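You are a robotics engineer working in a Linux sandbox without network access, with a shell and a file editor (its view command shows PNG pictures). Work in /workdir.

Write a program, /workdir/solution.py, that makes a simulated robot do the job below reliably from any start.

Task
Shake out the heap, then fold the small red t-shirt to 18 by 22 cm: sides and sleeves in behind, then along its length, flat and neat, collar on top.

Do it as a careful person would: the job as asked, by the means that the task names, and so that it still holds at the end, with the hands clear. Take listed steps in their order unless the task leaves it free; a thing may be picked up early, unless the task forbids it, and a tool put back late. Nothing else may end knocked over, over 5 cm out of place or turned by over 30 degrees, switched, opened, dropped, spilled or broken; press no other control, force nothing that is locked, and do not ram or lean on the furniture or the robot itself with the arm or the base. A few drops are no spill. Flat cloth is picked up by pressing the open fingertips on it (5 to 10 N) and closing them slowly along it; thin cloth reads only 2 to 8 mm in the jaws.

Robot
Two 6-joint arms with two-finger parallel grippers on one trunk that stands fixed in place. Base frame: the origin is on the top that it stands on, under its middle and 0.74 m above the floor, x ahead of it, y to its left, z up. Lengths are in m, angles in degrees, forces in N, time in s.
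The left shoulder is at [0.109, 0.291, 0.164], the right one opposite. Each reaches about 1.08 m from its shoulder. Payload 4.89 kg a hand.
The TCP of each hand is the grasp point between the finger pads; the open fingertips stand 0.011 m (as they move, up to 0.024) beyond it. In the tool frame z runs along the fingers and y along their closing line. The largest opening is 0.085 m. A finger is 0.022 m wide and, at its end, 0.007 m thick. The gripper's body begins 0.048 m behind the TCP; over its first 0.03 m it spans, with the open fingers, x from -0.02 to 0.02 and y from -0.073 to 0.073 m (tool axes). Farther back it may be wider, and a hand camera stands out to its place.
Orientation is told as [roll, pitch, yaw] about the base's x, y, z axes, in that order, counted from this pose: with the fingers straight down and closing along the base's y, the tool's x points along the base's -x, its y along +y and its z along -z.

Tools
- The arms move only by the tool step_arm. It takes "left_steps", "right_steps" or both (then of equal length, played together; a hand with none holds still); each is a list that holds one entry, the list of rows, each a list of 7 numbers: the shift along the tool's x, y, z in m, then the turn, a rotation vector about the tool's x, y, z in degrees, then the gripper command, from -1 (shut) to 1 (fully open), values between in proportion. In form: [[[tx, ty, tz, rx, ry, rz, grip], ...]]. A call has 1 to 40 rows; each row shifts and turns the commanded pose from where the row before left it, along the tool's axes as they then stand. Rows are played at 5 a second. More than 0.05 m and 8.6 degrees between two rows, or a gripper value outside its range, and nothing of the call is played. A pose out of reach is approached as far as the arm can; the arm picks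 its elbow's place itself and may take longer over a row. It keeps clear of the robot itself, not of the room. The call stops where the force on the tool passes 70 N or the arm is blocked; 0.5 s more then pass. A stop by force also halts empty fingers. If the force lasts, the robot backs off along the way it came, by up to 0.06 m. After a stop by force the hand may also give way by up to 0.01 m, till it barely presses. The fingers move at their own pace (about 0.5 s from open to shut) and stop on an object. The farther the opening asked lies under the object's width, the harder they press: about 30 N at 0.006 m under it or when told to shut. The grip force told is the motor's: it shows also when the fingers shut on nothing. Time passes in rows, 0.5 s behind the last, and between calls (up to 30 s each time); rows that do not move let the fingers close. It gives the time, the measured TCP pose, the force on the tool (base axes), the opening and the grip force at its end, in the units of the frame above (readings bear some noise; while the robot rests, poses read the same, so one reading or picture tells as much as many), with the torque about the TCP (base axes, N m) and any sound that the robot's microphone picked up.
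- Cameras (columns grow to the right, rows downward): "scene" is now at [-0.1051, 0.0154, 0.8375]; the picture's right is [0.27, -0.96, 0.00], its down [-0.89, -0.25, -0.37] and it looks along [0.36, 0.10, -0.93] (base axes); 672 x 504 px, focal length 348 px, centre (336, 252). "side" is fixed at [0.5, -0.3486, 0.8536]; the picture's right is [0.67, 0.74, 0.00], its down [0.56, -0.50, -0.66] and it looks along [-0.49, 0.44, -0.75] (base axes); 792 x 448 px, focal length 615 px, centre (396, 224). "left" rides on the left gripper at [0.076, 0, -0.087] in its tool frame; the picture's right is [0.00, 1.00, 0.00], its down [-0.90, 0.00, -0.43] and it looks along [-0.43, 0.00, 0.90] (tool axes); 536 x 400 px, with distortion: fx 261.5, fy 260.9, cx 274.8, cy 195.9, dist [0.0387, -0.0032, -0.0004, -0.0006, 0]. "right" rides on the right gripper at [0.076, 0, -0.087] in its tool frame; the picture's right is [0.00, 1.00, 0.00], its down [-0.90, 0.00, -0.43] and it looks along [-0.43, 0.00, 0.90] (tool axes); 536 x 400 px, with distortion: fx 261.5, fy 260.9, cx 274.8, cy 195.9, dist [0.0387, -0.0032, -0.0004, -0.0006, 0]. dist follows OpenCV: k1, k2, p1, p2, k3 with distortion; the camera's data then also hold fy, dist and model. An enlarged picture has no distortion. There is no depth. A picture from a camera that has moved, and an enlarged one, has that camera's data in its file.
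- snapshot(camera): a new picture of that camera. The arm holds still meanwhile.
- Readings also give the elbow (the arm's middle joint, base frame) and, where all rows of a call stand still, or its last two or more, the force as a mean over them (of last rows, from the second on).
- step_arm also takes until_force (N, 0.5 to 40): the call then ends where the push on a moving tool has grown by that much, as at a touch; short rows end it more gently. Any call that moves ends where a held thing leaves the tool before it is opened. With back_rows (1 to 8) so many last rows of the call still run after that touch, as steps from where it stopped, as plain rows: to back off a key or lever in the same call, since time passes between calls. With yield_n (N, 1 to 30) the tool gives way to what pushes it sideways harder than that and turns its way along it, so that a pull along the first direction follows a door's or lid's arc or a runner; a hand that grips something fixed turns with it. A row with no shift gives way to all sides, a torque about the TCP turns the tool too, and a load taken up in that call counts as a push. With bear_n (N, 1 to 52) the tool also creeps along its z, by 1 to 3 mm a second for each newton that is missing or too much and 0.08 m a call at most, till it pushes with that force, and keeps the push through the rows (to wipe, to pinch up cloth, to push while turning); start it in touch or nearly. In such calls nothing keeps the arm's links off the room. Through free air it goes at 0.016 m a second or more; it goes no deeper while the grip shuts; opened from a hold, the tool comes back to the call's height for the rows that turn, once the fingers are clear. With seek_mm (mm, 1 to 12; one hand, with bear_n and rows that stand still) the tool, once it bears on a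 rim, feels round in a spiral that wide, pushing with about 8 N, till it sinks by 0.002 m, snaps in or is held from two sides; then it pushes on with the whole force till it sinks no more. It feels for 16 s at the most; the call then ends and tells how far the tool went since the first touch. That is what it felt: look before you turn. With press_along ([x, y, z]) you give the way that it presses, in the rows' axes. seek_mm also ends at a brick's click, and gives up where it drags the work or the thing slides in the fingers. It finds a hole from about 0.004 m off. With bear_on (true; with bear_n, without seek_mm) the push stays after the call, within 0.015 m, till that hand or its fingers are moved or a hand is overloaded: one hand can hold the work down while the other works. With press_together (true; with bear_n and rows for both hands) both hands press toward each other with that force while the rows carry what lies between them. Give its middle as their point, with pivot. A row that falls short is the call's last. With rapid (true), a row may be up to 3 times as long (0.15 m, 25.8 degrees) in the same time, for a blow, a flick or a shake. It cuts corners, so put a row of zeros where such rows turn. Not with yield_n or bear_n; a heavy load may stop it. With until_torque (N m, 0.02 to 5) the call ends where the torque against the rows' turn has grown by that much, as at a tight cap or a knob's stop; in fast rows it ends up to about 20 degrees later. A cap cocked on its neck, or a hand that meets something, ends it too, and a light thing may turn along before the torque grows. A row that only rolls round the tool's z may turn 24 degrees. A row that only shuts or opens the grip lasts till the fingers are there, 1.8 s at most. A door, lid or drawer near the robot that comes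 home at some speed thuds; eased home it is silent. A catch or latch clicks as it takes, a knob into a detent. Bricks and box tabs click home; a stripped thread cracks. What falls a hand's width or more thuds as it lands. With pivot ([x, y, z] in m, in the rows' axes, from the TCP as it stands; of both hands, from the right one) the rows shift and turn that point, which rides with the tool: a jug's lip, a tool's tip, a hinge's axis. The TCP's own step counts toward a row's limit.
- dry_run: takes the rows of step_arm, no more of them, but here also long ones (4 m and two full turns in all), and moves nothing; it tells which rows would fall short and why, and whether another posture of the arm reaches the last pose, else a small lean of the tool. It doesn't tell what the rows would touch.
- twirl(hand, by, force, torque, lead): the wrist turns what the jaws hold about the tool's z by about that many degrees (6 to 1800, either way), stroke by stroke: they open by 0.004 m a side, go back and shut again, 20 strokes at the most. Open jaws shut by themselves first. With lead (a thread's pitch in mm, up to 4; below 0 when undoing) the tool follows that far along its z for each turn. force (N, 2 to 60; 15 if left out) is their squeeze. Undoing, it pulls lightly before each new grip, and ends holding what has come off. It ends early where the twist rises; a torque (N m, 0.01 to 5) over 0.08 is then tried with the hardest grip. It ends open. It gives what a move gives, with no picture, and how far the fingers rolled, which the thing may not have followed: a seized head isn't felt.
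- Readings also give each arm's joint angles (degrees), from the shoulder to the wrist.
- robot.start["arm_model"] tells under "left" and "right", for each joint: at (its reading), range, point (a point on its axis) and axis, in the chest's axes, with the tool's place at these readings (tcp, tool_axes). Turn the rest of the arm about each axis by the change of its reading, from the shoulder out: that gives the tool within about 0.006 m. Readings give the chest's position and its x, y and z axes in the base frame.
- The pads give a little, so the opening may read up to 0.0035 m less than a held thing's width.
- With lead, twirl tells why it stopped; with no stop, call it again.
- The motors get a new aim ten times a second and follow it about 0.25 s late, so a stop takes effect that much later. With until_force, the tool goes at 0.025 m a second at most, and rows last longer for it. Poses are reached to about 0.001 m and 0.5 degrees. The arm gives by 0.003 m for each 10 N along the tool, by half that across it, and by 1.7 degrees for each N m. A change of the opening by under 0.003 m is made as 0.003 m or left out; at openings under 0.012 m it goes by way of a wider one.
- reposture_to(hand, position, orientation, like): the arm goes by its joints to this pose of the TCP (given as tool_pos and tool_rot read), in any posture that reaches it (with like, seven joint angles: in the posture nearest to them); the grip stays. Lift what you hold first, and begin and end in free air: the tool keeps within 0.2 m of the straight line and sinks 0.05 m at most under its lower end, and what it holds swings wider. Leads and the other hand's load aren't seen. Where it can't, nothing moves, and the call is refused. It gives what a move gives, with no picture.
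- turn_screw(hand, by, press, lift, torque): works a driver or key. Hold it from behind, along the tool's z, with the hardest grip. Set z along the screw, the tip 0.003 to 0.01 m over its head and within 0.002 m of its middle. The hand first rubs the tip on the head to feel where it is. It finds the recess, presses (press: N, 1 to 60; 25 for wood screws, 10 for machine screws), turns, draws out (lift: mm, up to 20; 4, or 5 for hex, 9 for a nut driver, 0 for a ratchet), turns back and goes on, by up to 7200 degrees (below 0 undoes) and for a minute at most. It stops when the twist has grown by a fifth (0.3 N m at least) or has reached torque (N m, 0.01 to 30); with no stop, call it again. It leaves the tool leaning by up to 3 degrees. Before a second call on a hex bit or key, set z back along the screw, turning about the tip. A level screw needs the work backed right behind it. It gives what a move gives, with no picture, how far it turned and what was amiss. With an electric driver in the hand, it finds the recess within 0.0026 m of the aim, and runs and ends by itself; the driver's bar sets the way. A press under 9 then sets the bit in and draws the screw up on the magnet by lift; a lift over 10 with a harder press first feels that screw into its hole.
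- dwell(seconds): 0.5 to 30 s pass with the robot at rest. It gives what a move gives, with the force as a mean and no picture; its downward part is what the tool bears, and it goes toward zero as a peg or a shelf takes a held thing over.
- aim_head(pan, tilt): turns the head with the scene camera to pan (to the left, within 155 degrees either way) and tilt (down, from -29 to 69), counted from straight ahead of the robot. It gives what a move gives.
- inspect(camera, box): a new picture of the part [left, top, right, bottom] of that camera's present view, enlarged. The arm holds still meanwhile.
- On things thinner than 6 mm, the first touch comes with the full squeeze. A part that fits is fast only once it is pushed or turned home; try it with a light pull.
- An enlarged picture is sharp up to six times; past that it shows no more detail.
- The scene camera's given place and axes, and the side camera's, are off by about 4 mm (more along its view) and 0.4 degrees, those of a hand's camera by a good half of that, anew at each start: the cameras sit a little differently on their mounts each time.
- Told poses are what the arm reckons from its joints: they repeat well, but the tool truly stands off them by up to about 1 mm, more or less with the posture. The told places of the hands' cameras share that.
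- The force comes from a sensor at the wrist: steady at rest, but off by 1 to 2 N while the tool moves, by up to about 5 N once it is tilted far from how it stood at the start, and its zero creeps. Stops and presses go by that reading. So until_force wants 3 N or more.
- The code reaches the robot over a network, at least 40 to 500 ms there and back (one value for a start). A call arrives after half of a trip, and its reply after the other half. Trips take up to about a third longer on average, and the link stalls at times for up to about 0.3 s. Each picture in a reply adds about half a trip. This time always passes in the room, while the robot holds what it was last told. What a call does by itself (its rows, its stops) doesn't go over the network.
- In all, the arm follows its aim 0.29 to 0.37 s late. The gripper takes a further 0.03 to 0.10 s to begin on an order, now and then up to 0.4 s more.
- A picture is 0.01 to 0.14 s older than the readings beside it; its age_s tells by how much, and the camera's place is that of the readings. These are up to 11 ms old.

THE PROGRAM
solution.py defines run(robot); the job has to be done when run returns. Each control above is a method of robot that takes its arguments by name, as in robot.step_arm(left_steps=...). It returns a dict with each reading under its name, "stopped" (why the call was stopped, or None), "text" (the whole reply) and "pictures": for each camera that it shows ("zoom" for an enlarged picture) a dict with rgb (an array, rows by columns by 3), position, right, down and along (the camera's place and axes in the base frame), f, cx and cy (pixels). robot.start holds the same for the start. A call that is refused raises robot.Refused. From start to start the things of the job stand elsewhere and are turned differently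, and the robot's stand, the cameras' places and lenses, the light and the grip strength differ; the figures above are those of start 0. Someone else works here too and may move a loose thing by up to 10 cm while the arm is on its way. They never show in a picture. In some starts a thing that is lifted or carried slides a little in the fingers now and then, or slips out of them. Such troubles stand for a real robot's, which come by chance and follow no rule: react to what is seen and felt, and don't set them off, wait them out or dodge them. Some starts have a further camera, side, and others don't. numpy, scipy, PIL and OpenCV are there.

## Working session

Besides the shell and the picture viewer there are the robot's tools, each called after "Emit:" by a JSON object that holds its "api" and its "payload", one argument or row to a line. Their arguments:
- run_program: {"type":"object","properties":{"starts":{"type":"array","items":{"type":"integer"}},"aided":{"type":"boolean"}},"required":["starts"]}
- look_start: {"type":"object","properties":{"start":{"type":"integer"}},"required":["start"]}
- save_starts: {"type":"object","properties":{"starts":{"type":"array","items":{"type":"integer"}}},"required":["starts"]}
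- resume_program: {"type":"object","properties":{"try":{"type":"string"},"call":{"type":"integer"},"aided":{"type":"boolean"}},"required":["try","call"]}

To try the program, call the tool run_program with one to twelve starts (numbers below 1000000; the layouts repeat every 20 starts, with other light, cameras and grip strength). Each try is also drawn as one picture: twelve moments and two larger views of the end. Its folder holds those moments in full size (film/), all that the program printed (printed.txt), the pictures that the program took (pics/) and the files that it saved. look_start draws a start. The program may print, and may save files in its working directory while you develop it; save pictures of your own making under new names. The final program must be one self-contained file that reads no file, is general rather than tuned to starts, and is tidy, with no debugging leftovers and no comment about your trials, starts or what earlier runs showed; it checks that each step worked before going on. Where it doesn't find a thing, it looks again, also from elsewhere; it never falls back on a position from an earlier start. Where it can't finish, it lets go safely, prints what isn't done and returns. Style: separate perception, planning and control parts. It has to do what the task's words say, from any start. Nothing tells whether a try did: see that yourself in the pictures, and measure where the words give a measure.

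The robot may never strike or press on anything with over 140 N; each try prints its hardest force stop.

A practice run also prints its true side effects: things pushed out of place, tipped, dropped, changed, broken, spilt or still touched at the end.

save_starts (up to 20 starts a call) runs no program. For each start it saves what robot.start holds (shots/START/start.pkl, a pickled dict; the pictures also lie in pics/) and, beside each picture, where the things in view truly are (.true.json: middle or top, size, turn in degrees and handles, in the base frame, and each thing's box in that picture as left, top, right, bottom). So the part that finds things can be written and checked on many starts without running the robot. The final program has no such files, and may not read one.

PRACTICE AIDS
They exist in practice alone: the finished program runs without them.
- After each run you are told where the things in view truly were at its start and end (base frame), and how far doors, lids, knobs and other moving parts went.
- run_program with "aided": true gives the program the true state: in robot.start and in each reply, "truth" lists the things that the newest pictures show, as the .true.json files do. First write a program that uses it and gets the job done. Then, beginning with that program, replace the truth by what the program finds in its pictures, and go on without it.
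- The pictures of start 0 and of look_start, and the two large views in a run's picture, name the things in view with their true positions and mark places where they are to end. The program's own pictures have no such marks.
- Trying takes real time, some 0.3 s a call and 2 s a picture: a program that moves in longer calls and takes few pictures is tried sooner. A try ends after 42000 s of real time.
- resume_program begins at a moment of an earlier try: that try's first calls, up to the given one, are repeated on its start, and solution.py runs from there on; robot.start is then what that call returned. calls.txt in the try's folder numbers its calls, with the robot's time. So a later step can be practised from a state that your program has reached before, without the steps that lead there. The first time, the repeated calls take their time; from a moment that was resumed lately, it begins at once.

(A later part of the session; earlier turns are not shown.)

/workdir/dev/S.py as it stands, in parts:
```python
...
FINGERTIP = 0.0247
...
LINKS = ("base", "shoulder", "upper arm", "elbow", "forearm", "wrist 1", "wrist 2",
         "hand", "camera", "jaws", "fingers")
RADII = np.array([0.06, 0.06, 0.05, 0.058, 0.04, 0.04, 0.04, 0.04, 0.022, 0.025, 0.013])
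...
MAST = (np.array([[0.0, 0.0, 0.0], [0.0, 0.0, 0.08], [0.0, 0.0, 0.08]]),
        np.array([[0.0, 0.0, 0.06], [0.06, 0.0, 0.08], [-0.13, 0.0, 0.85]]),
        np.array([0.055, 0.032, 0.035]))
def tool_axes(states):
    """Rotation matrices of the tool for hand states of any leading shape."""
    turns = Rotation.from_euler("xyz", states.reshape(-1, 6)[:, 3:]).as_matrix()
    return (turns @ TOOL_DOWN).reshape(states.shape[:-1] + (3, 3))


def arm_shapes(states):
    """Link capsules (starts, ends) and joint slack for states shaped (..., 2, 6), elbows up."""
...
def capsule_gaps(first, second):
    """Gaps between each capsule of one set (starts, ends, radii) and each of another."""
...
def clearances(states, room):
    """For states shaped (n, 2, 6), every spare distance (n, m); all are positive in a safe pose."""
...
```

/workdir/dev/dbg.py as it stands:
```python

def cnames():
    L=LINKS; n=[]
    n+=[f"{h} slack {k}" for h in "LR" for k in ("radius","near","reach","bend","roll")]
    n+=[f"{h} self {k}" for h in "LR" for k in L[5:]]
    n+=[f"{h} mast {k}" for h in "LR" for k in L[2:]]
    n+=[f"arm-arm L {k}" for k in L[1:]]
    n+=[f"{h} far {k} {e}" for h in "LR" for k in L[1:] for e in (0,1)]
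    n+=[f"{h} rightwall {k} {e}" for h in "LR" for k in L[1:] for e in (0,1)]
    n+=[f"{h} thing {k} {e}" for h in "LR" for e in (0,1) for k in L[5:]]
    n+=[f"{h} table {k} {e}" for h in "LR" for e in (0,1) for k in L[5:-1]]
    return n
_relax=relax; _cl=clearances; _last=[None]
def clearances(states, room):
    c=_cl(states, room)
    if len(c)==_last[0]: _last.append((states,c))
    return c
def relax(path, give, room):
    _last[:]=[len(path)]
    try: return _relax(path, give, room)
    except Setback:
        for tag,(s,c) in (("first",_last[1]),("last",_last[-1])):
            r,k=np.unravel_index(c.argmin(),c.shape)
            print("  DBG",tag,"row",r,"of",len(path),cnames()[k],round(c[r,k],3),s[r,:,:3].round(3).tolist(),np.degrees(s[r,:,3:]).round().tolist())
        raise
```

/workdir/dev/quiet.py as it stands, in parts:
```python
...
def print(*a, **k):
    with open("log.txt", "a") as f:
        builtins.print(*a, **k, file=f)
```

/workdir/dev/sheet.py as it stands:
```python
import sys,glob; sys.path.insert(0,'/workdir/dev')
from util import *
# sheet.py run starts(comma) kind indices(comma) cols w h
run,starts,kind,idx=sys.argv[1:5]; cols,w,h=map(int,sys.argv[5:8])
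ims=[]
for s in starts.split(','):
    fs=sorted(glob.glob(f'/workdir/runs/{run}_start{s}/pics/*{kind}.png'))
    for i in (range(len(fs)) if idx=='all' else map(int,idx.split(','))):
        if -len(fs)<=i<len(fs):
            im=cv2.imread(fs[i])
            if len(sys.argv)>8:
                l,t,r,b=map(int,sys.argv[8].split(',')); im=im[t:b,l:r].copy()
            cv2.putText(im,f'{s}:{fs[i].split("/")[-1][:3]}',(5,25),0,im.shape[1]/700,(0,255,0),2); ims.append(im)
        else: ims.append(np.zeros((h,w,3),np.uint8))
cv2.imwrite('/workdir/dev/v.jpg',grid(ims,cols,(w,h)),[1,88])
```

View /workdir/dev/v1.jpg

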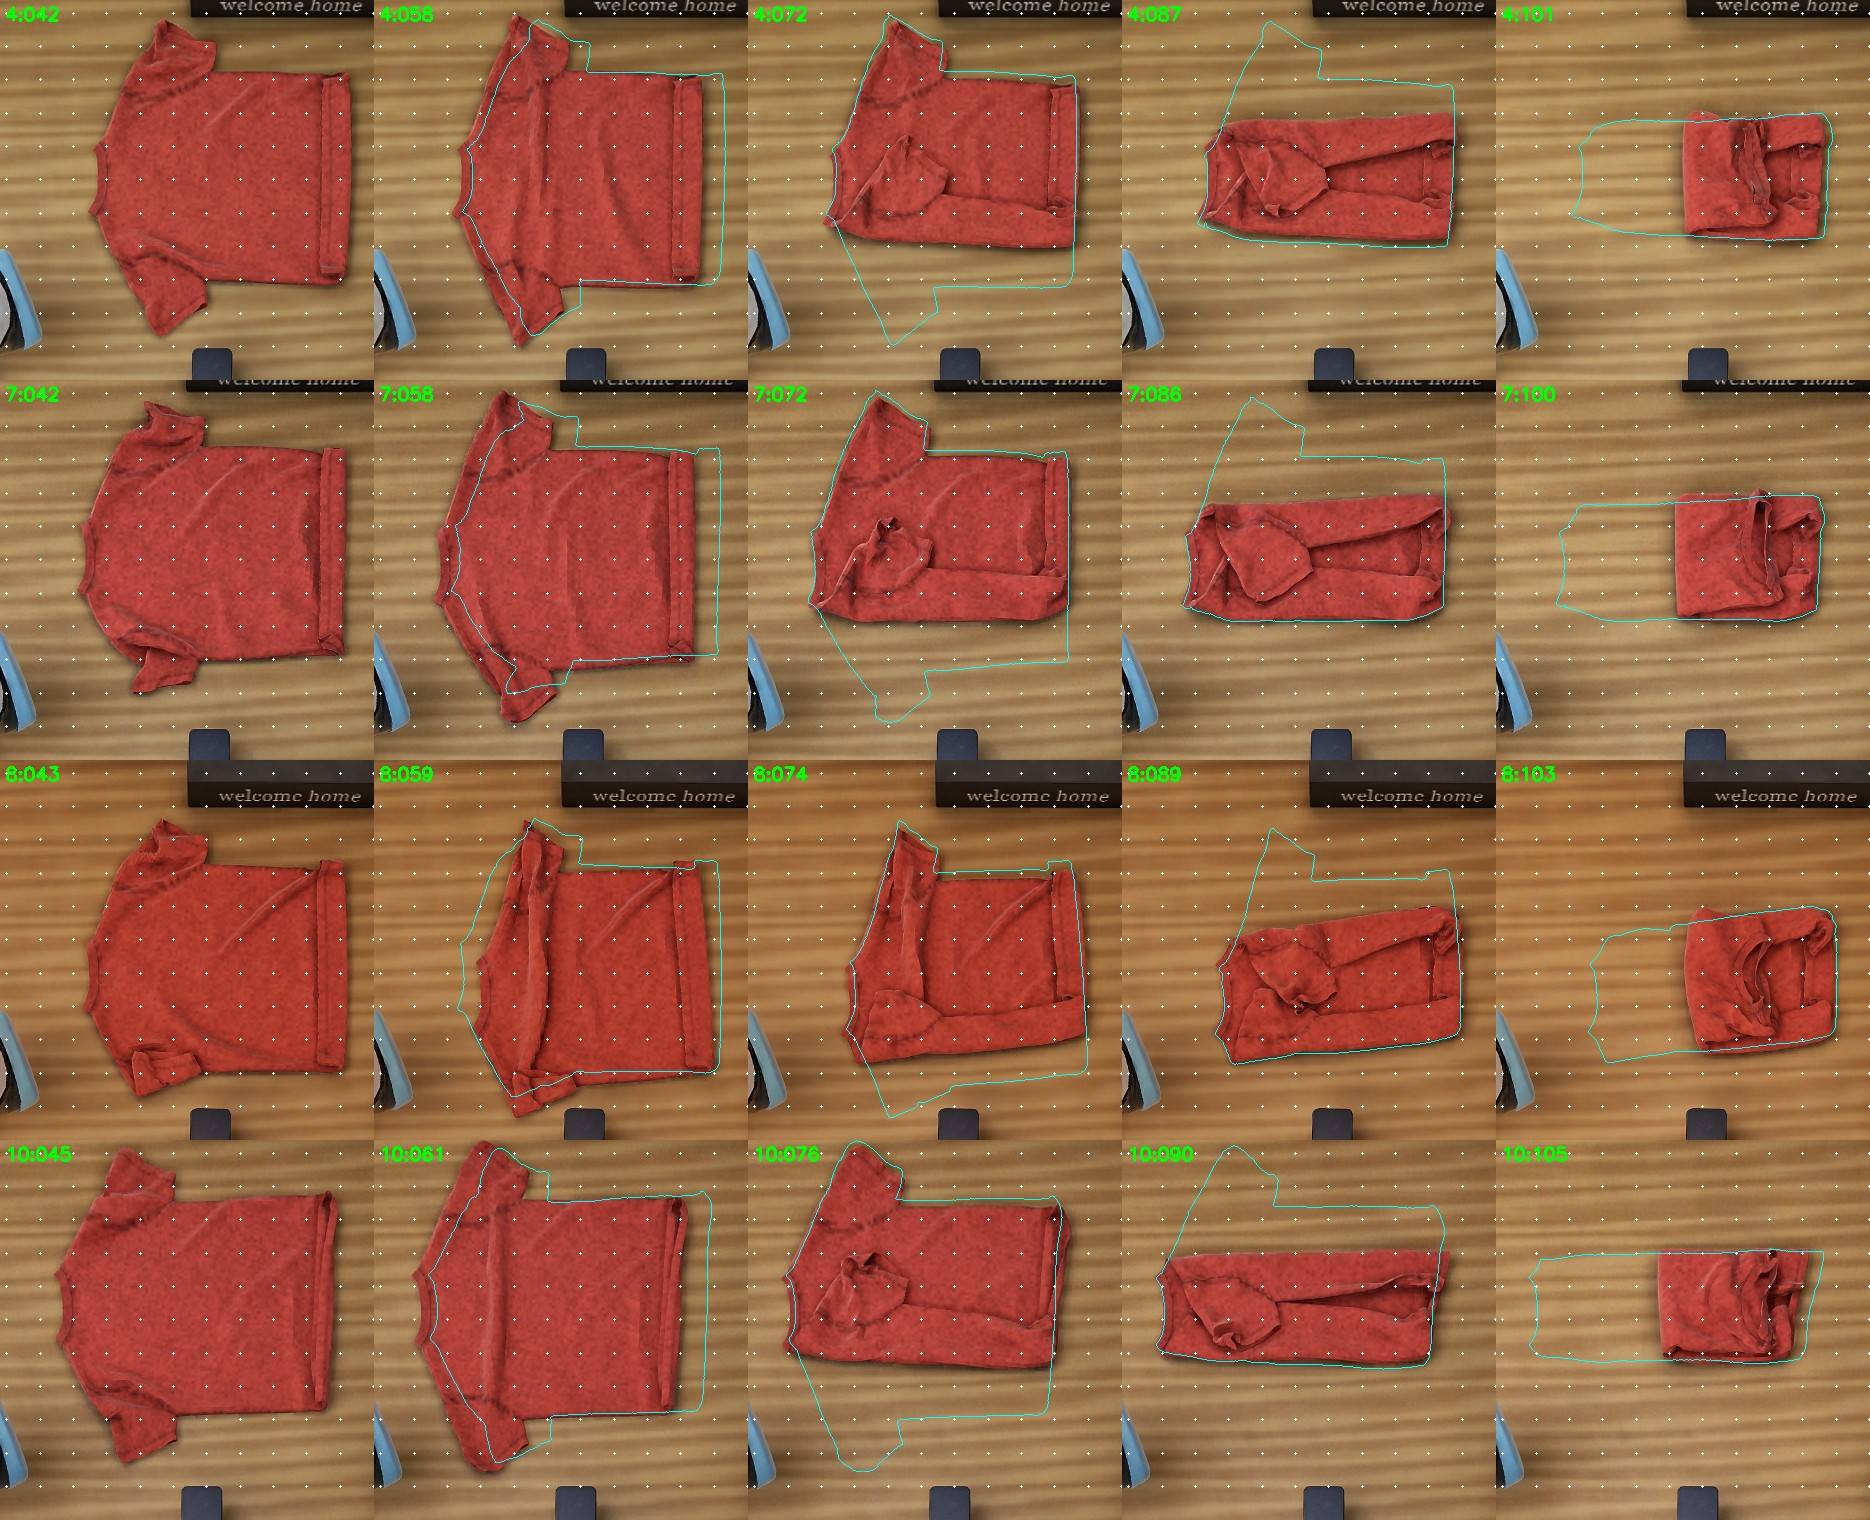

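View /workdir/dev/v2.jpg

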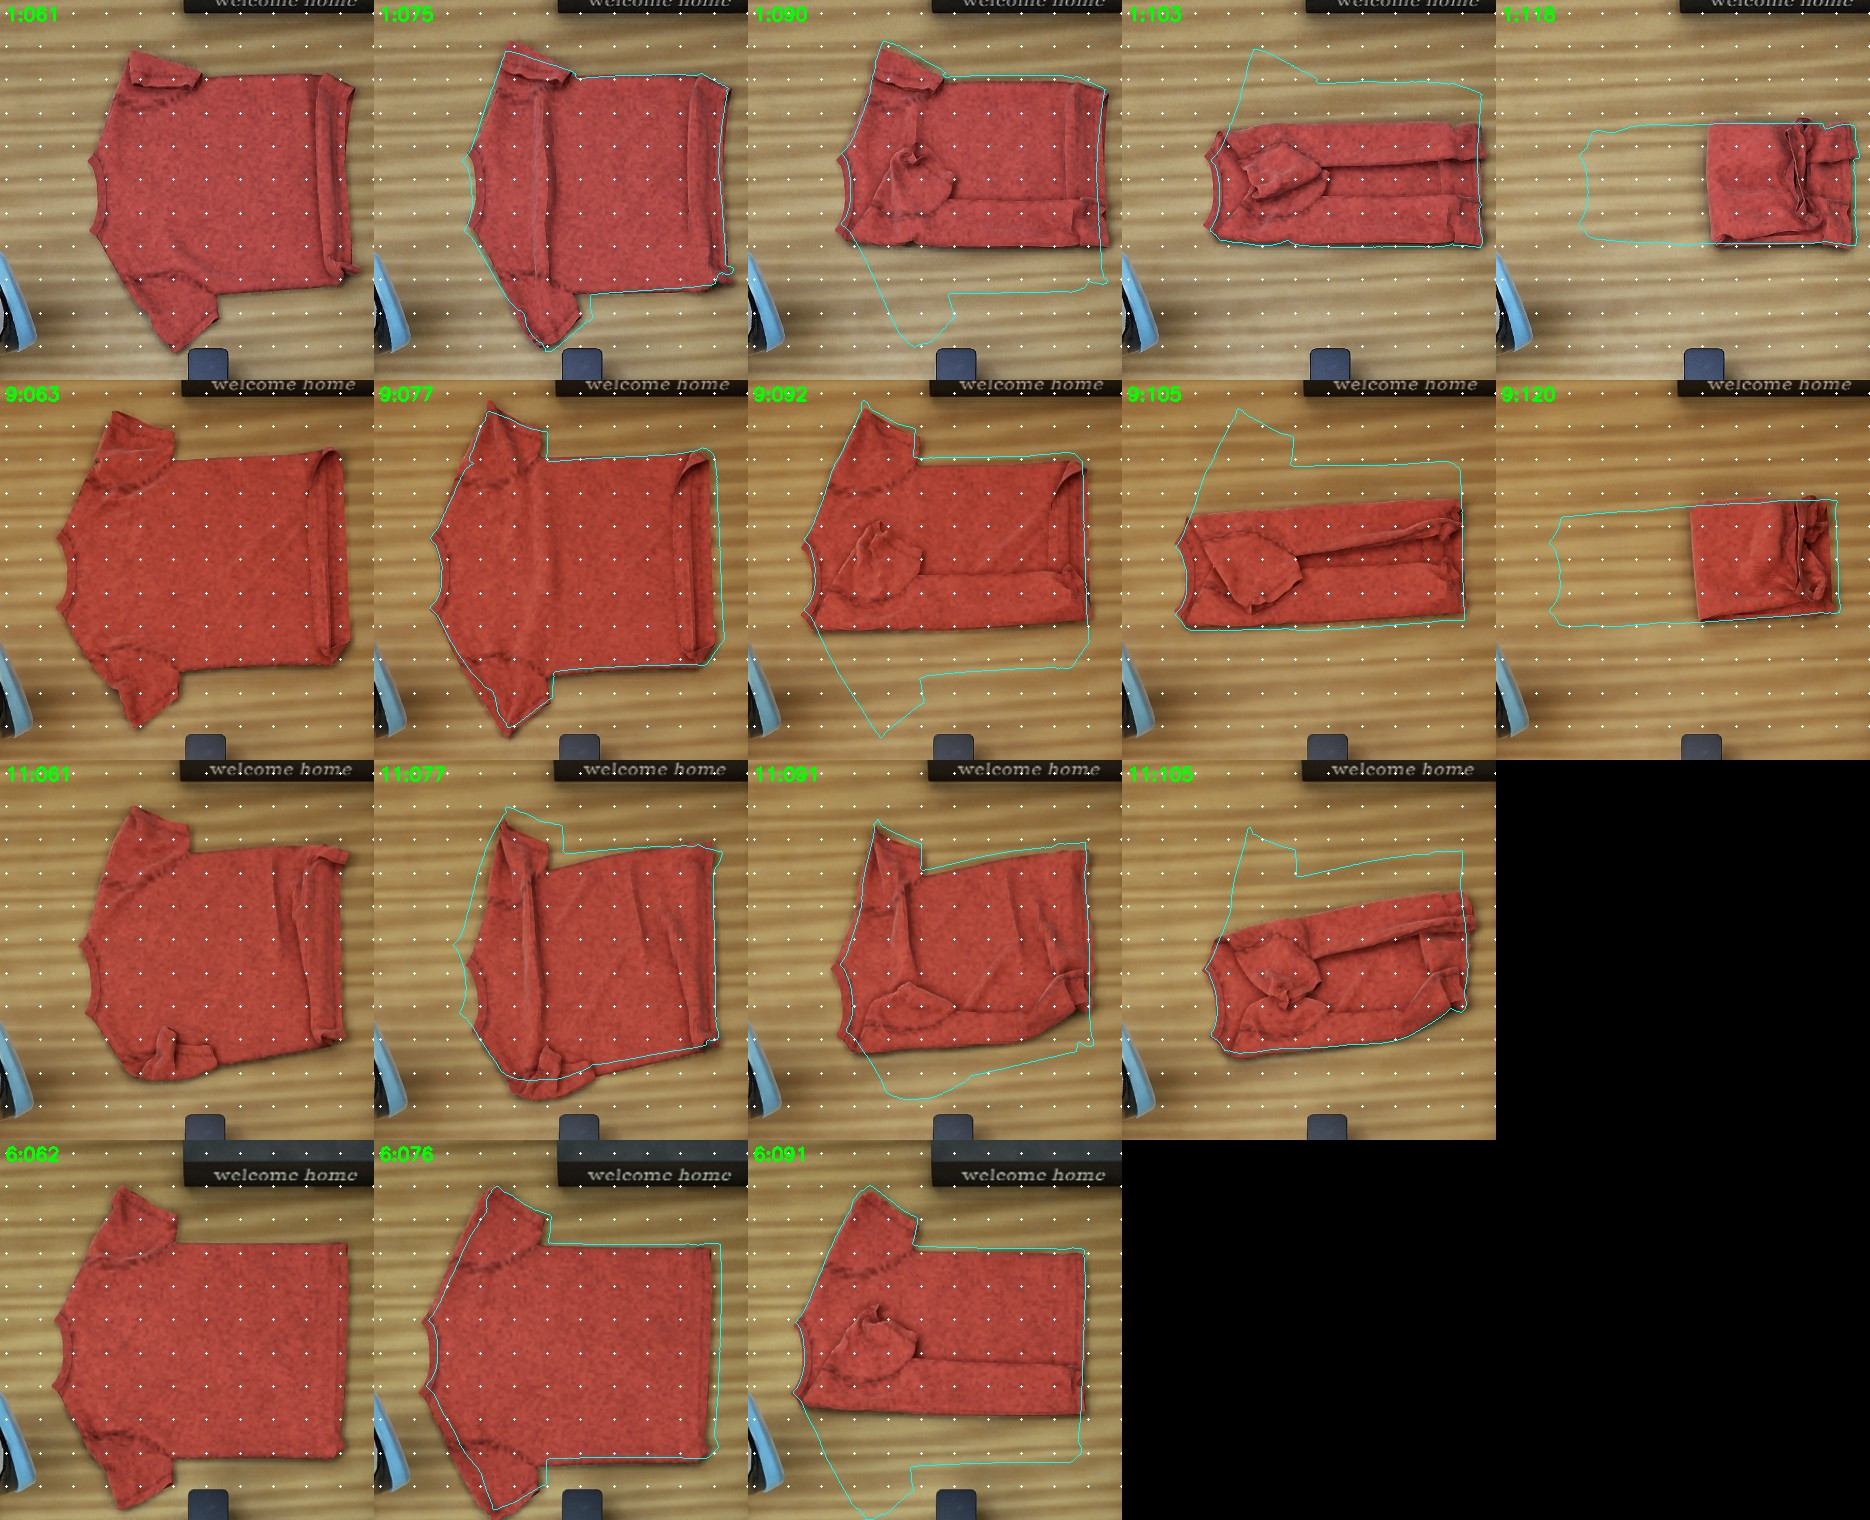

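```bash
cd /workdir; for s in 0 6 11; do echo "== $s"; grep -B9 "SETBACK" runs/010_start$s/log.txt | grep -v TRUTH | cut -c1-330; done; echo == 3;  grep -B22 "SETBACK" runs/010_start3/log.txt | grep -v TRUTH | cut -c1-200; echo == 2; grep -B2 "SETBACK" runs/010_start2/log.txt | grep -v TRUTH | cut -c1-200; grep "^side" runs/010_start2/log.txt
```

```text
== 0
#67 snapshot  {'camera': 'left'} real 3 clock None 
#68 snapshot  {'camera': 'right'} real 5 clock None 
#69 step_arm 2 {} real 32 clock 141.4 
      l [0.253, 0.1178, 0.0334] [-39.8, 0.0, 89.2] F [0.6, -1.0, 3.3] w 0.0303 0.1
      r [0.3307, -0.1879, 0.0356] [-38.3, 2.5, 89.1] F [0.2, -0.7, -0.1] w 0.03 0.0
#70 step_arm 15 {} real 20 clock 142.4 
      l [0.2428, 0.1183, 0.0456] [-39.8, 0.0, 89.2] F [-0.9, 0.2, 0.2] w 0.0303 0.0
      r [0.3286, -0.1878, 0.0375] [-38.3, 2.5, 89.1] F [-0.4, -0.4, -0.1] w 0.03 0.1
      TEXT ["right hand out of reach, approached as far as the arm can: row 1 (row 1: the arm would meet the robot's body; short by 0.014 m and 2.0 degrees)"]
SETBACK a hand fell short of its path
== 6
#80 snapshot  {'camera': 'left'} real 11 clock None 
#81 snapshot  {'camera': 'right'} real 13 clock None 
#82 step_arm 2 {} real 35 clock 221.2 
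      l [0.231, 0.1213, 0.0324] [39.8, -0.1, -89.7] F [2.4, -0.1, 2.2] w 0.0304 0.0
      r [0.3154, -0.1826, 0.0306] [49.0, -6.2, -89.6] F [1.9, -0.4, 3.5] w 0.0304 0.1
#83 step_arm 16 {} real 21 clock 222.4 
      l [0.2194, 0.1218, 0.0445] [39.9, -0.1, -89.7] F [2.4, -0.3, -0.6] w 0.03 0.0
      r [0.3153, -0.1826, 0.0306] [49.0, -6.2, -89.6] F [1.8, 0.0, 3.3] w 0.0304 0.1
      TEXT ["right hand out of reach, approached as far as the arm can: row 1 (row 1: the arm would meet the robot's body; short by 0.017 m and 3.0 degrees)"]
SETBACK a hand fell short of its path
== 11
#92 snapshot  {'camera': 'left'} real 4 clock None 
#93 snapshot  {'camera': 'right'} real 5 clock None 
#94 step_arm 2 {} real 26 clock 203.1 
      l [0.2468, -0.1514, 0.043] [30.7, -0.1, 10.1] F [-1.1, -0.8, 0.8] w 0.03 0.0
      r [0.4084, -0.1113, 0.0435] [33.2, 13.8, 10.3] F [2.4, 0.8, -0.8] w 0.03 0.0
#95 step_arm 21 {} real 20 clock 204.4 
      l [0.2506, -0.1744, 0.0823] [30.7, -0.2, 10.1] F [-1.1, -1.1, 0.6] w 0.03 0.0
      r [0.4232, -0.1363, 0.084] [33.3, 14.1, 10.2] F [1.2, 1.0, -1.1] w 0.03 0.0
      TEXT ['left hand out of reach, approached as far as the arm can: row 3 (row 3: the arm would meet the other arm; short by 0.004 m and 0.0 degrees)']
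SETBACK a hand fell short of its path
== 3
      l [0.2802, 0.1473, 0.0402] [0.0, 0.2, 96.2] F [0.9, 0.0, -0.1] w 0.04 0.1
      r [0.3136, -0.1444, 0.0399] [-0.1, 0.2, 95.9] F [-0.5, 0.1, 0.5] w 0.04 0.1
#24 step_arm 4 {'until_force': 4} real 67 clock 54.1 stopped in row 4 (right hand): the force on the tool changed by as much as was asked; the commanded pose now lies on the row's line, as far along a
      l [0.2797, 0.1463, 0.0243] [-0.2, 0.2, 96.1] F [0.0, -0.3, 1.9] w 0.04 0.1
      r [0.3133, -0.143, 0.0244] [-0.3, 0.2, 95.9] F [-0.6, -0.7, 2.8] w 0.04 0.1
#25 step_arm 6 {'bear_n': 6} real 409 clock 61.5 
      l [0.2806, 0.1459, 0.0261] [-0.1, 0.3, 96.2] F [1.5, -0.5, 5.3] w 0.0036 6.8
      r [0.313, -0.1429, 0.0261] [-0.6, 0.3, 95.9] F [1.3, -0.6, 5.6] w 0.004 5.5
widths [0.0036 0.004 ]
#26 step_arm 15 {} real 132 clock 65.3 
      l [0.3948, 0.1903, 0.5438] [3.2, -2.9, 89.9] F [1.1, 0.1, -1.4] w 0.0036 5.4
      r [0.3928, -0.1021, 0.5437] [-0.2, -1.1, 89.8] F [-0.2, -0.2, -0.2] w 0.0036 5.2
#27 step_arm 7 {'until_force': 3} real 49 clock 67.2 stopped in row 6 (left hand): the force on the tool changed by as much as was asked; the commanded pose now lies on the row's line, as far along as
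      l [0.3952, 0.2074, 0.5439] [3.3, -2.9, 89.9] F [0.7, -1.8, -0.7] w 0.0036 5.8
      r [0.3923, -0.1197, 0.5429] [-0.2, -1.2, 89.8] F [-0.3, 1.8, -0.1] w 0.0036 4.9
span 0.3283754326482762 True
#28 step_arm 10 {'rapid': True} real 119 clock 70.1 
      l [0.3952, 0.2038, 0.5441] [3.2, -2.9, 89.9] F [0.4, -1.1, -1.2] w 0.0036 5.3
      r [0.3932, -0.1155, 0.5436] [-0.3, -1.2, 89.8] F [0.0, 0.8, -0.7] w 0.0036 5.6
#29 inspect  {'camera': 'scene', 'box': [121, 98, 488, 263]} real 7 clock None 
hang length 0.4005877779501582 area 0.1260405
SETBACK no clear path for the arms
== 2
edges [np.float64(0.0894), np.float64(0.0965), np.float64(0.0986), np.float64(0.0978), np.float64(0.0891)] [np.float64(0.1504), np.float64(0.1541), np.float64(0.1534)]
side -1 edge 0.15117656764928777 sleeve [ 0.317 -0.24 ]
SETBACK the hands cannot reach the places to pinch
side 1 edge 0.15820086283832357 sleeve [0.34  0.201]
side -1 edge 0.15117656764928777 sleeve [ 0.317 -0.24 ]
```

```bash
cd /workdir; python3 dev/tops.py 010 1,4,7,8,9,10 -1 3 0.0005 "(0.2,0.48,-0.24,0.08)"; cp dev/v.jpg dev/v1.jpg; python3 dev/tops.py 010 0,2,6,9 4,5,6 6 0.0018 "(0.05,0.62,-0.25,0.31)"; cp dev/v.jpg dev/v2.jpg
```

```text
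(no output)
```

View /workdir/dev/v1.jpg

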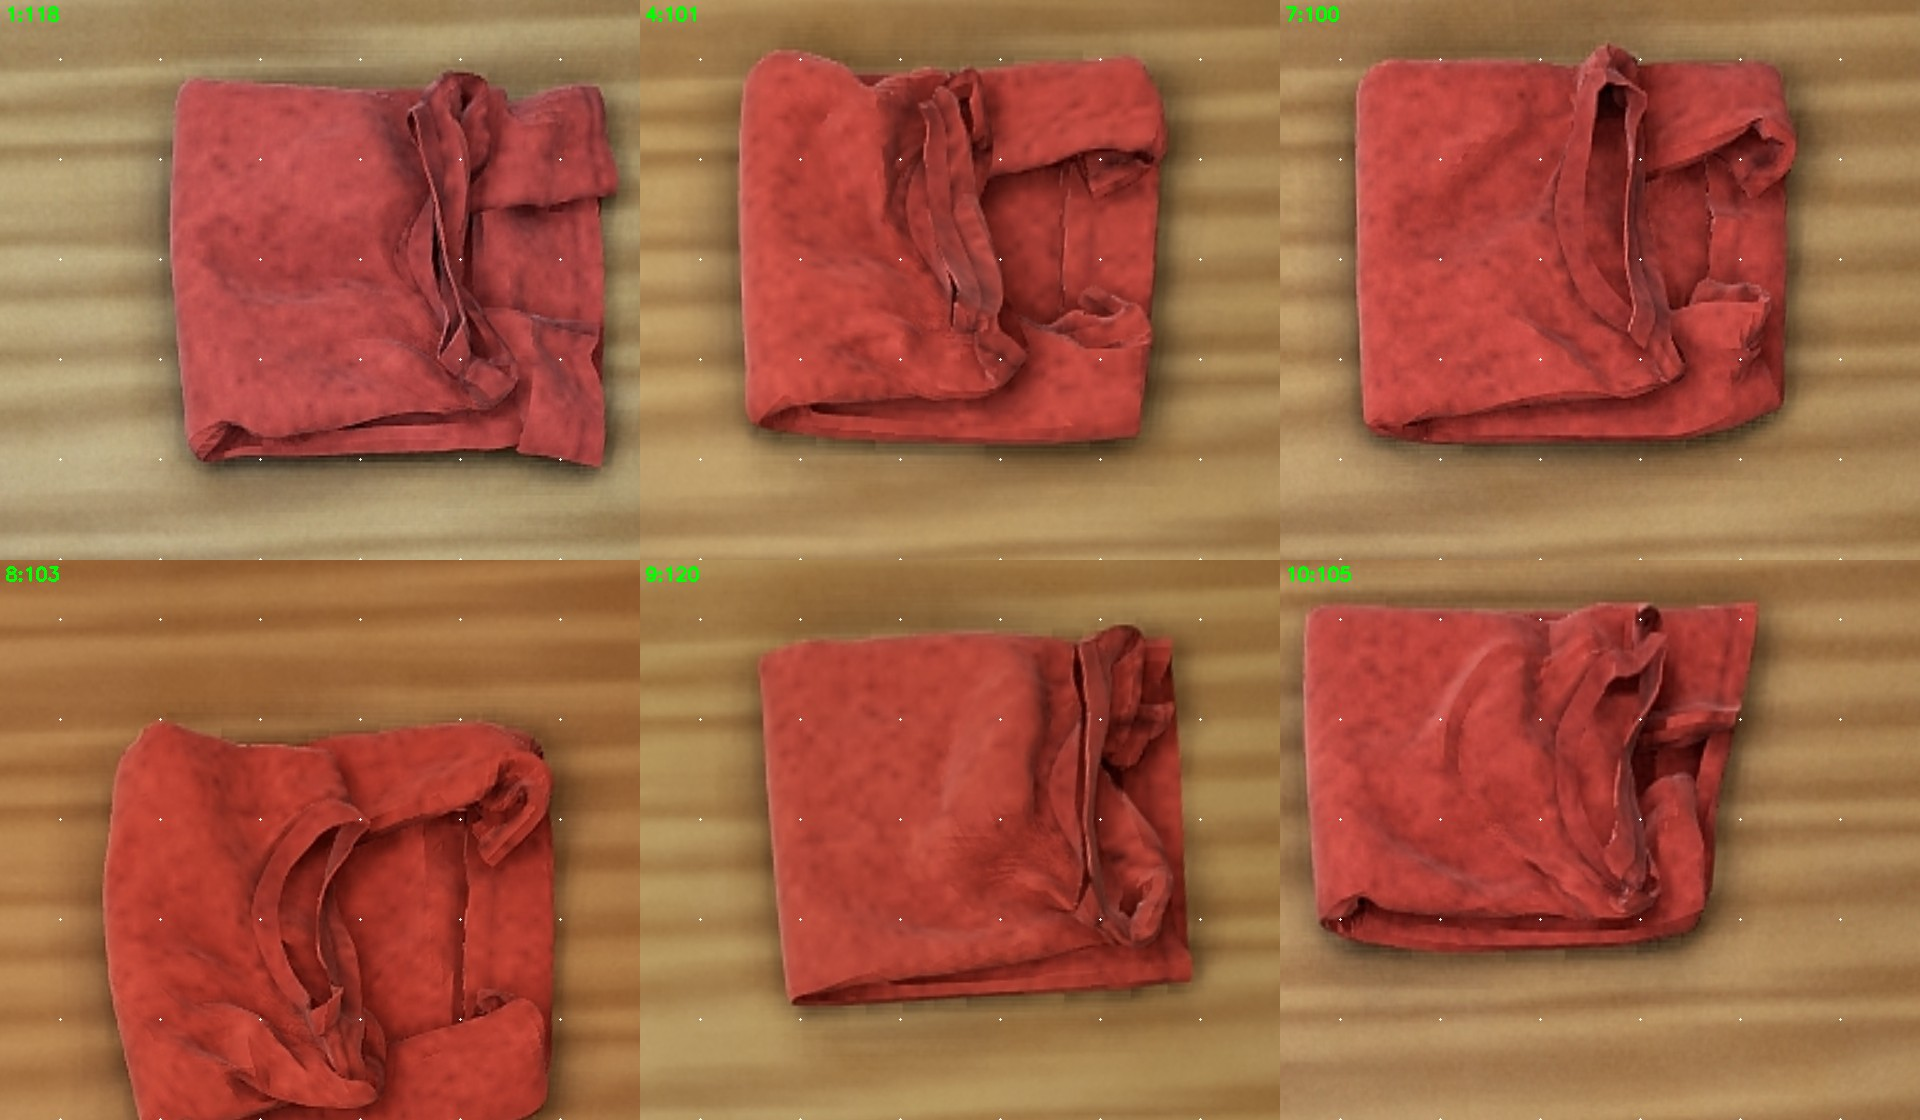

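View /workdir/dev/v2.jpg

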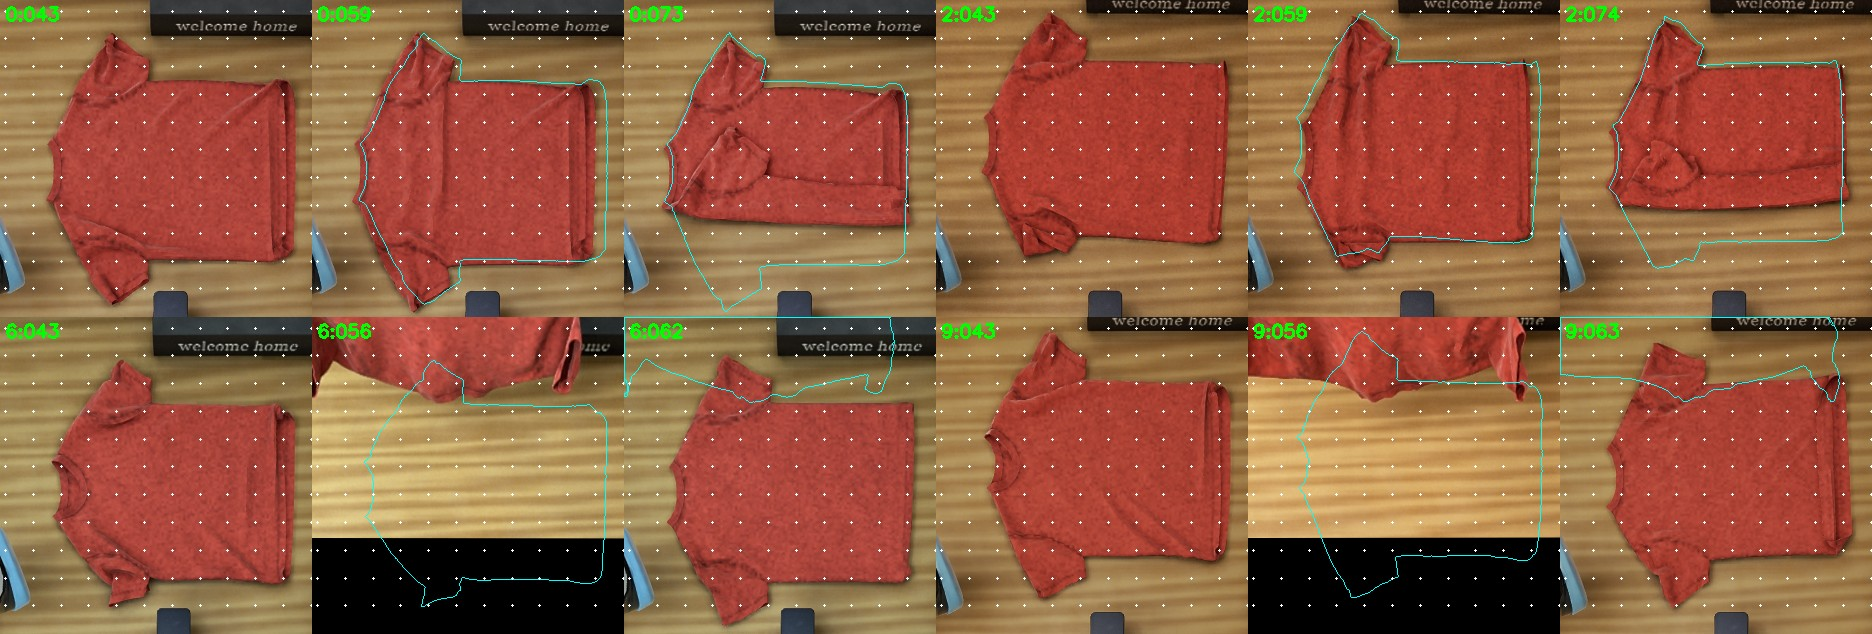

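```bash
cd /workdir; for s in 0 1 2 3 4 6 8 9 10; do echo -n "$s: "; grep -A2 "bear_n" runs/010_start$s/log.txt | awk '/bear_n/{printf "| "} /^ +[lr] /{printf "%s/%s ", $(NF-1), $NF}'; echo; done; grep -h "real" runs/005_start0/log.txt | awk '{for(i=1;i<=NF;i++) if($i=="real") s+=$(i+1)} END{print s, $0}' | cut -c1-150;  grep -h "lay end" runs/010_start{0,2,6,9,10}/log.txt; cat runs/010_start9/calls.txt | sed -n 44,100p | cut -c1-60 | paste - - - 
```

```text
0: | 0.0033/29.6 0.0037/18.5 | 0.0033/11.9 0.0033/29.7 | 0.0037/27.3 0.0044/22.2 | 0.0033/26.1 0.0022/29.1 | 0.0059/3.6 0.0022/23.4 
1: | 0.0031/38.7 0.0031/12.1 | 0.0039/10.8 0.0027/38.6 | 0.0031/34.8 0.0035/38.8 | 0.0027/31.4 0.0039/26.2 | 0.0027/39.2 0.0039/4.3 | 0.0039/32.8 0.0023/29.7 | 0.002/33.1 0.0035/10.6 
2: | 0.0036/12.9 0.004/41.9 | 0.0028/42.8 0.0028/43.3 | 0.0032/36.5 0.0032/36.0 | 0.0036/40.7 0.0024/41.5 
3: | 0.0028/5.9 0.0044/20.6 | 0.0036/6.8 0.004/5.5 
4: | 0.005/26.9 0.0023/30.7 | 0.004/42.3 0.0033/42.9 | 0.004/42.6 0.0033/33.9 | 0.0026/43.1 0.004/30.5 | 0.0026/42.9 0.0036/43.1 | 0.0043/42.9 0.004/42.8 
6: | 0.0028/41.6 0.0036/10.8 | 0.0028/42.2 0.0032/41.6 | 0.0032/15.8 0.0024/41.9 | 0.0032/34.4 0.0028/25.5 | 0.004/15.2 0.002/39.0 | 0.0032/16.1 0.0024/42.2 
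8: | 0.0045/32.4 0.0028/32.9 | 0.0031/32.5 0.0036/10.6 | 0.0036/30.8 0.0036/32.7 | 0.0036/12.9 0.0045/20.4 | 0.0036/29.7 0.0039/33.3 | 0.0059/9.5 0.0036/32.9 
9: | 0.0042/20.7 0.0034/20.9 | 0.0027/32.7 0.003/32.9 | 0.0027/32.0 0.003/32.9 | 0.0034/31.6 0.0034/32.9 | 0.0027/15.1 0.0019/32.8 | 0.003/19.8 0.0023/15.7 | 0.0023/15.7 0.0027/33.1 
10: | 0.0033/23.7 0.0036/23.3 | 0.0033/24.1 0.0036/8.3 | 0.0026/24.0 0.0026/10.9 | 0.0043/15.8 0.0043/17.0 | 0.0073/3.0 0.0036/18.5 | 0.0076/6.8 0.0076/6.2 
 
lay end [[0.469, -0.175, 0.012], [0.156, -0.175, 0.012]] [[0.0, -0.0, -0.0], [-13.0, 8.0, -0.0]]
lay end [[0.509, -0.175, 0.012], [0.195, -0.175, 0.012]] [[0.0, -0.0, -0.0], [-7.0, 9.0, -0.0]]
lay end [[0.457, -0.175, 0.012], [0.144, -0.175, 0.012]] [[0.0, -0.0, 0.0], [-10.0, 14.0, 0.0]]
lay end [[0.459, -0.175, 0.012], [0.141, -0.175, 0.012]] [[-0.0, 0.0, -180.0], [-10.0, 15.0, -0.0]]
lay end [[0.506, -0.175, 0.012], [0.19, -0.175, 0.012]] [[0.0, 0.0, 0.0], [-4.0, 7.0, 0.0]]
lay end [[0.503, -0.175, 0.012], [0.193, -0.175, 0.012]] [[0.0, -0.0, -179.0], [-4.0, 8.0, -0.0]]
lay end [[0.517, -0.175, 0.012], [0.203, -0.175, 0.012]] [[0.0, -0.0, -1.0], [-12.0, 9.0, -0.0]]
44 103.8 s inspect	45 112.8 s step_arm	46 114.4 s step_arm
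47 115.7 s step_arm	48 120.6 s step_arm	49 120.7 s inspect
50 125.3 s step_arm	51 125.4 s snapshot	52 125.5 s snapshot
53 126.9 s step_arm	54 128.9 s step_arm	55 131.4 s step_arm
56 132.3 s step_arm	57 133.7 s step_arm	58 133.8 s snapshot
59 134.8 s step_arm	60 136.1 s step_arm	61 140.7 s step_arm
62 140.8 s inspect	63 145.2 s step_arm	64 145.3 s snapshot
65 145.5 s snapshot	66 147.1 s step_arm	67 149.0 s step_arm
68 156.5 s step_arm	69 160.4 s step_arm	70 160.5 s snapshot
71 160.7 s snapshot	72 162.0 s step_arm	73 165.5 s step_arm
74 165.6 s inspect	75 168.3 s step_arm	76 168.4 s snapshot
77 168.6 s snapshot	78 170.0 s step_arm	79 171.9 s step_arm
80 179.4 s step_arm	81 183.1 s step_arm	82 183.2 s snapshot
83 183.4 s snapshot	84 184.7 s step_arm	85 188.5 s step_arm
86 188.6 s inspect	87 193.3 s step_arm	88 193.4 s snapshot
89 193.6 s snapshot	90 195.0 s step_arm	91 197.0 s step_arm
92 204.7 s step_arm	93 209.6 s step_arm	94 209.7 s snapshot
95 209.9 s snapshot	96 211.3 s step_arm	97 216.1 s step_arm
98 216.2 s inspect		grep: runs/005_start0/log.txt: No such file or directory
```

```bash
cd /workdir; python3 dev/tops.py 010 0,2,6,9,10 4 5 0.0006 "(0.12,0.54,-0.25,-0.08)"; cp dev/v.jpg dev/v1.jpg; python3 dev/sheet.py 010 9 left -3,-1 2 536 400; cp dev/v.jpg /tmp/a.jpg;  python3 dev/sheet.py 010 9 right -3,-1 2 536 400; python3 -c "
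import cv2,numpy as np
a,b=cv2.imread('/tmp/a.jpg'),cv2.imread('dev/v.jpg'); cv2.imwrite('dev/v2.jpg',np.vstack([a,b]))"
```

```text
(no output)
```

View /workdir/dev/v1.jpg

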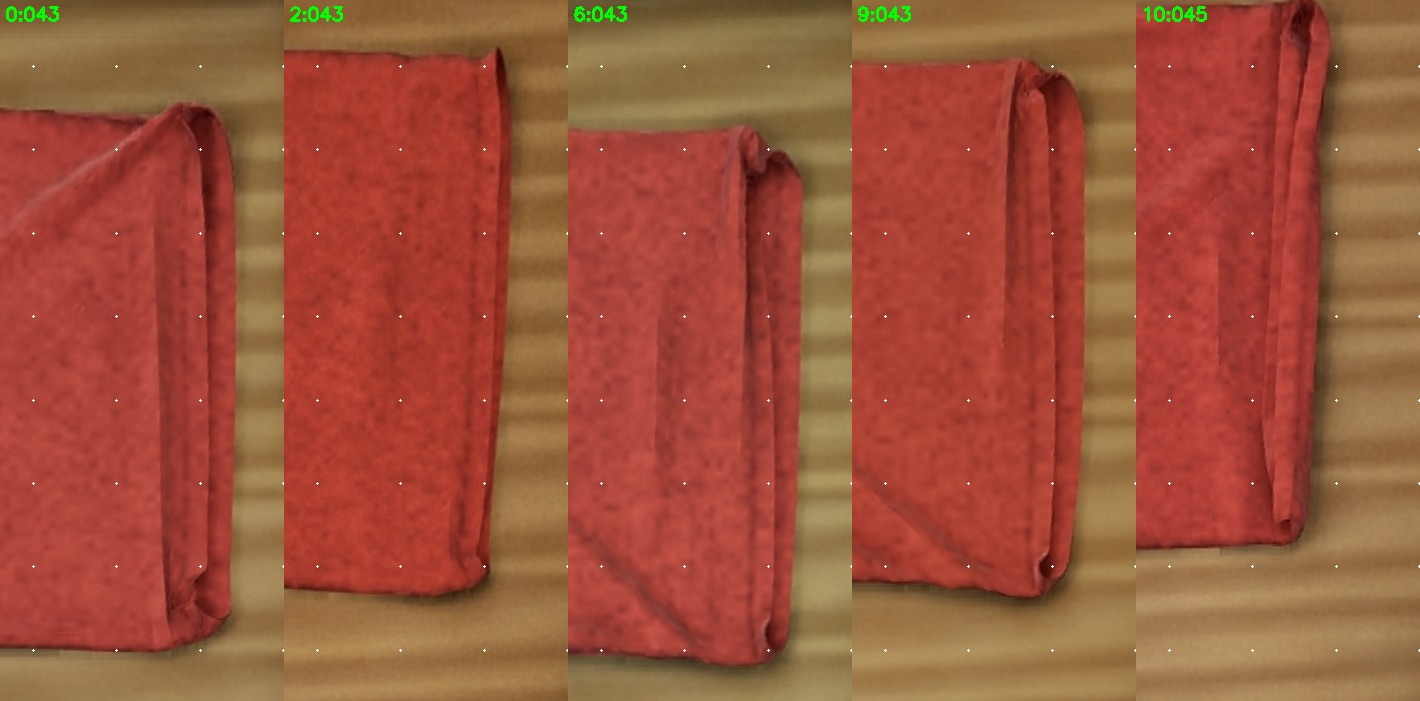

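View /workdir/dev/v2.jpg

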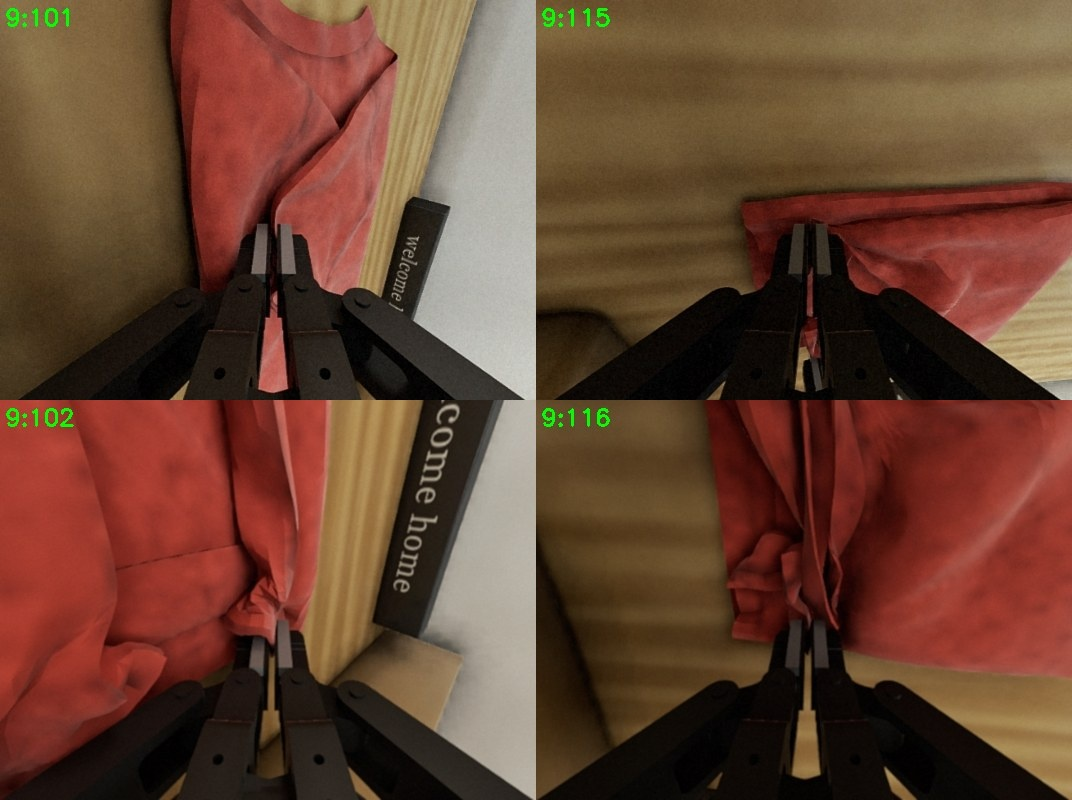

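```bash
cd /workdir; cat > /tmp/t.py <<'E'
exec(open('/workdir/dev/S.py').read()); exec(open('/workdir/dev/dbg.py').read())
class R:
    far=0.63; right=-0.53
    def thing_gap(p): return np.ones(p.shape[:-1])
N=cnames()
for l,r in ((([0.2428,0.1183,0.0456],[-39.8,0,89.2]),([0.3286,-0.1878,0.0375],[-38.3,2.5,89.1])),
            (([0.2194,0.1218,0.0445],[39.9,-.1,-89.7]),([0.3153,-0.1826,0.0306],[49,-6.2,-89.6])),
            (([0.2506,-0.1744,0.0823],[30.7,-.2,10.1]),([0.4232,-0.1363,0.084],[33.3,14.1,10.2]))):
    st=np.array([[*h[0],*np.radians(h[1])] for h in (l,r)]); st[:,:3]+=FINGERTIP*tool_axes(st)[:,:,2]
    c=clearances(st[None],R)[0]; print([(N[k],round(c[k],3)) for k in np.argsort(c)[:5]])
    a,b,s=arm_shapes(st)
    if l[0][1]>0:
        print([(n,p.round(3).tolist(),q.round(3).tolist()) for n,p,q in list(zip(LINKS,a[1],b[1]))[4:8]])
        print('mast',dict(zip(LINKS,capsule_gaps((a[1],b[1],RADII),MAST).round(3).tolist())))
        print('own', dict(zip(LINKS[4:],capsule_gaps((a[1,4:],b[1,4:],RADII[4:]),(a[1,:3],b[1,:3],RADII[:3])).round(3).tolist())))
    else:
        g=capsule_gaps((a[0],b[0],RADII),(a[1],b[1],RADII)); print([(LINKS[k//11],LINKS[k%11],round(g.ravel()[k],3)) for k in np.argsort(g.ravel())[:5]])
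E
python3 /tmp/t.py; python3 dev/sheet.py 010 0,6,11 scene -1 3 640 480
```

```text
[('R self wrist 2', np.float64(-0.009)), ('R self wrist 1', np.float64(-0.001)), ('R slack near', np.float64(0.0)), ('L self wrist 2', np.float64(0.018)), ('R table jaws 1', np.float64(0.023))]
[('forearm', [0.17, -0.337, 0.566], [0.18, -0.33, 0.174]), ('wrist 1', [0.191, -0.346, 0.174], [0.112, -0.231, 0.174]), ('wrist 2', [0.102, -0.23, 0.169], [0.186, -0.172, 0.233]), ('hand', [0.166, -0.176, 0.243], [0.273, -0.184, 0.108])]
mast {'base': [0.309, 0.328, 0.329], 'shoulder': [0.194, 0.211, 0.195], 'upper arm': [0.219, 0.236, 0.195], 'elbow': [0.447, 0.445, 0.186], 'forearm': [0.298, 0.292, 0.307], 'wrist 1': [0.186, 0.183, 0.188], 'wrist 2': [0.179, 0.176, 0.181], 'hand': [0.207, 0.185, 0.185], 'camera': [0.265, 0.242, 0.282], 'jaws': [0.24, 0.217, 0.26], 'fingers': [0.278, 0.251, 0.297]}
own {'forearm': [0.05, 0.053, 0.041], 'wrist 1': [0.05, 0.05, 0.049], 'wrist 2': [0.095, 0.041, 0.042], 'hand': [0.172, 0.138, 0.098], 'camera': [0.181, 0.186, 0.218], 'jaws': [0.223, 0.23, 0.245], 'fingers': [0.257, 0.26, 0.277]}
[('R self wrist 2', np.float64(-0.004)), ('R self wrist 1', np.float64(-0.002)), ('R slack near', np.float64(0.002)), ('R table jaws 0', np.float64(0.003)), ('R self hand', np.float64(0.011))]
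[('forearm', [0.24, -0.24, 0.505], [0.162, -0.313, 0.127]), ('wrist 1', [0.176, -0.328, 0.127], [0.08, -0.226, 0.127]), ('wrist 2', [0.069, -0.227, 0.121], [0.138, -0.161, 0.195]), ('hand', [0.117, -0.165, 0.201], [0.247, -0.177, 0.089])]
mast {'base': [0.309, 0.328, 0.329], 'shoulder': [0.211, 0.228, 0.212], 'upper arm': [0.227, 0.241, 0.161], 'elbow': [0.374, 0.364, 0.16], 'forearm': [0.264, 0.261, 0.281], 'wrist 1': [0.154, 0.16, 0.167], 'wrist 2': [0.145, 0.139, 0.148], 'hand': [0.152, 0.14, 0.139], 'camera': [0.187, 0.155, 0.206], 'jaws': [0.224, 0.205, 0.247], 'fingers': [0.256, 0.231, 0.276]}
own {'forearm': [0.048, 0.055, 0.041], 'wrist 1': [0.048, 0.052, 0.051], 'wrist 2': [0.094, 0.046, 0.048], 'hand': [0.162, 0.12, 0.061], 'camera': [0.242, 0.238, 0.224], 'jaws': [0.216, 0.237, 0.251], 'fingers': [0.247, 0.259, 0.266]}
[('arm-arm L wrist 1', np.float64(0.004)), ('arm-arm L forearm', np.float64(0.009)), ('arm-arm L hand', np.float64(0.018)), ('arm-arm L wrist 2', np.float64(0.018)), ('arm-arm L camera', np.float64(0.031))]
[('wrist 1', 'wrist 2', np.float64(0.036)), ('forearm', 'wrist 2', np.float64(0.036)), ('hand', 'wrist 2', np.float64(0.045)), ('wrist 2', 'wrist 2', np.float64(0.045)), ('wrist 1', 'wrist 1', np.float64(0.046))]
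```

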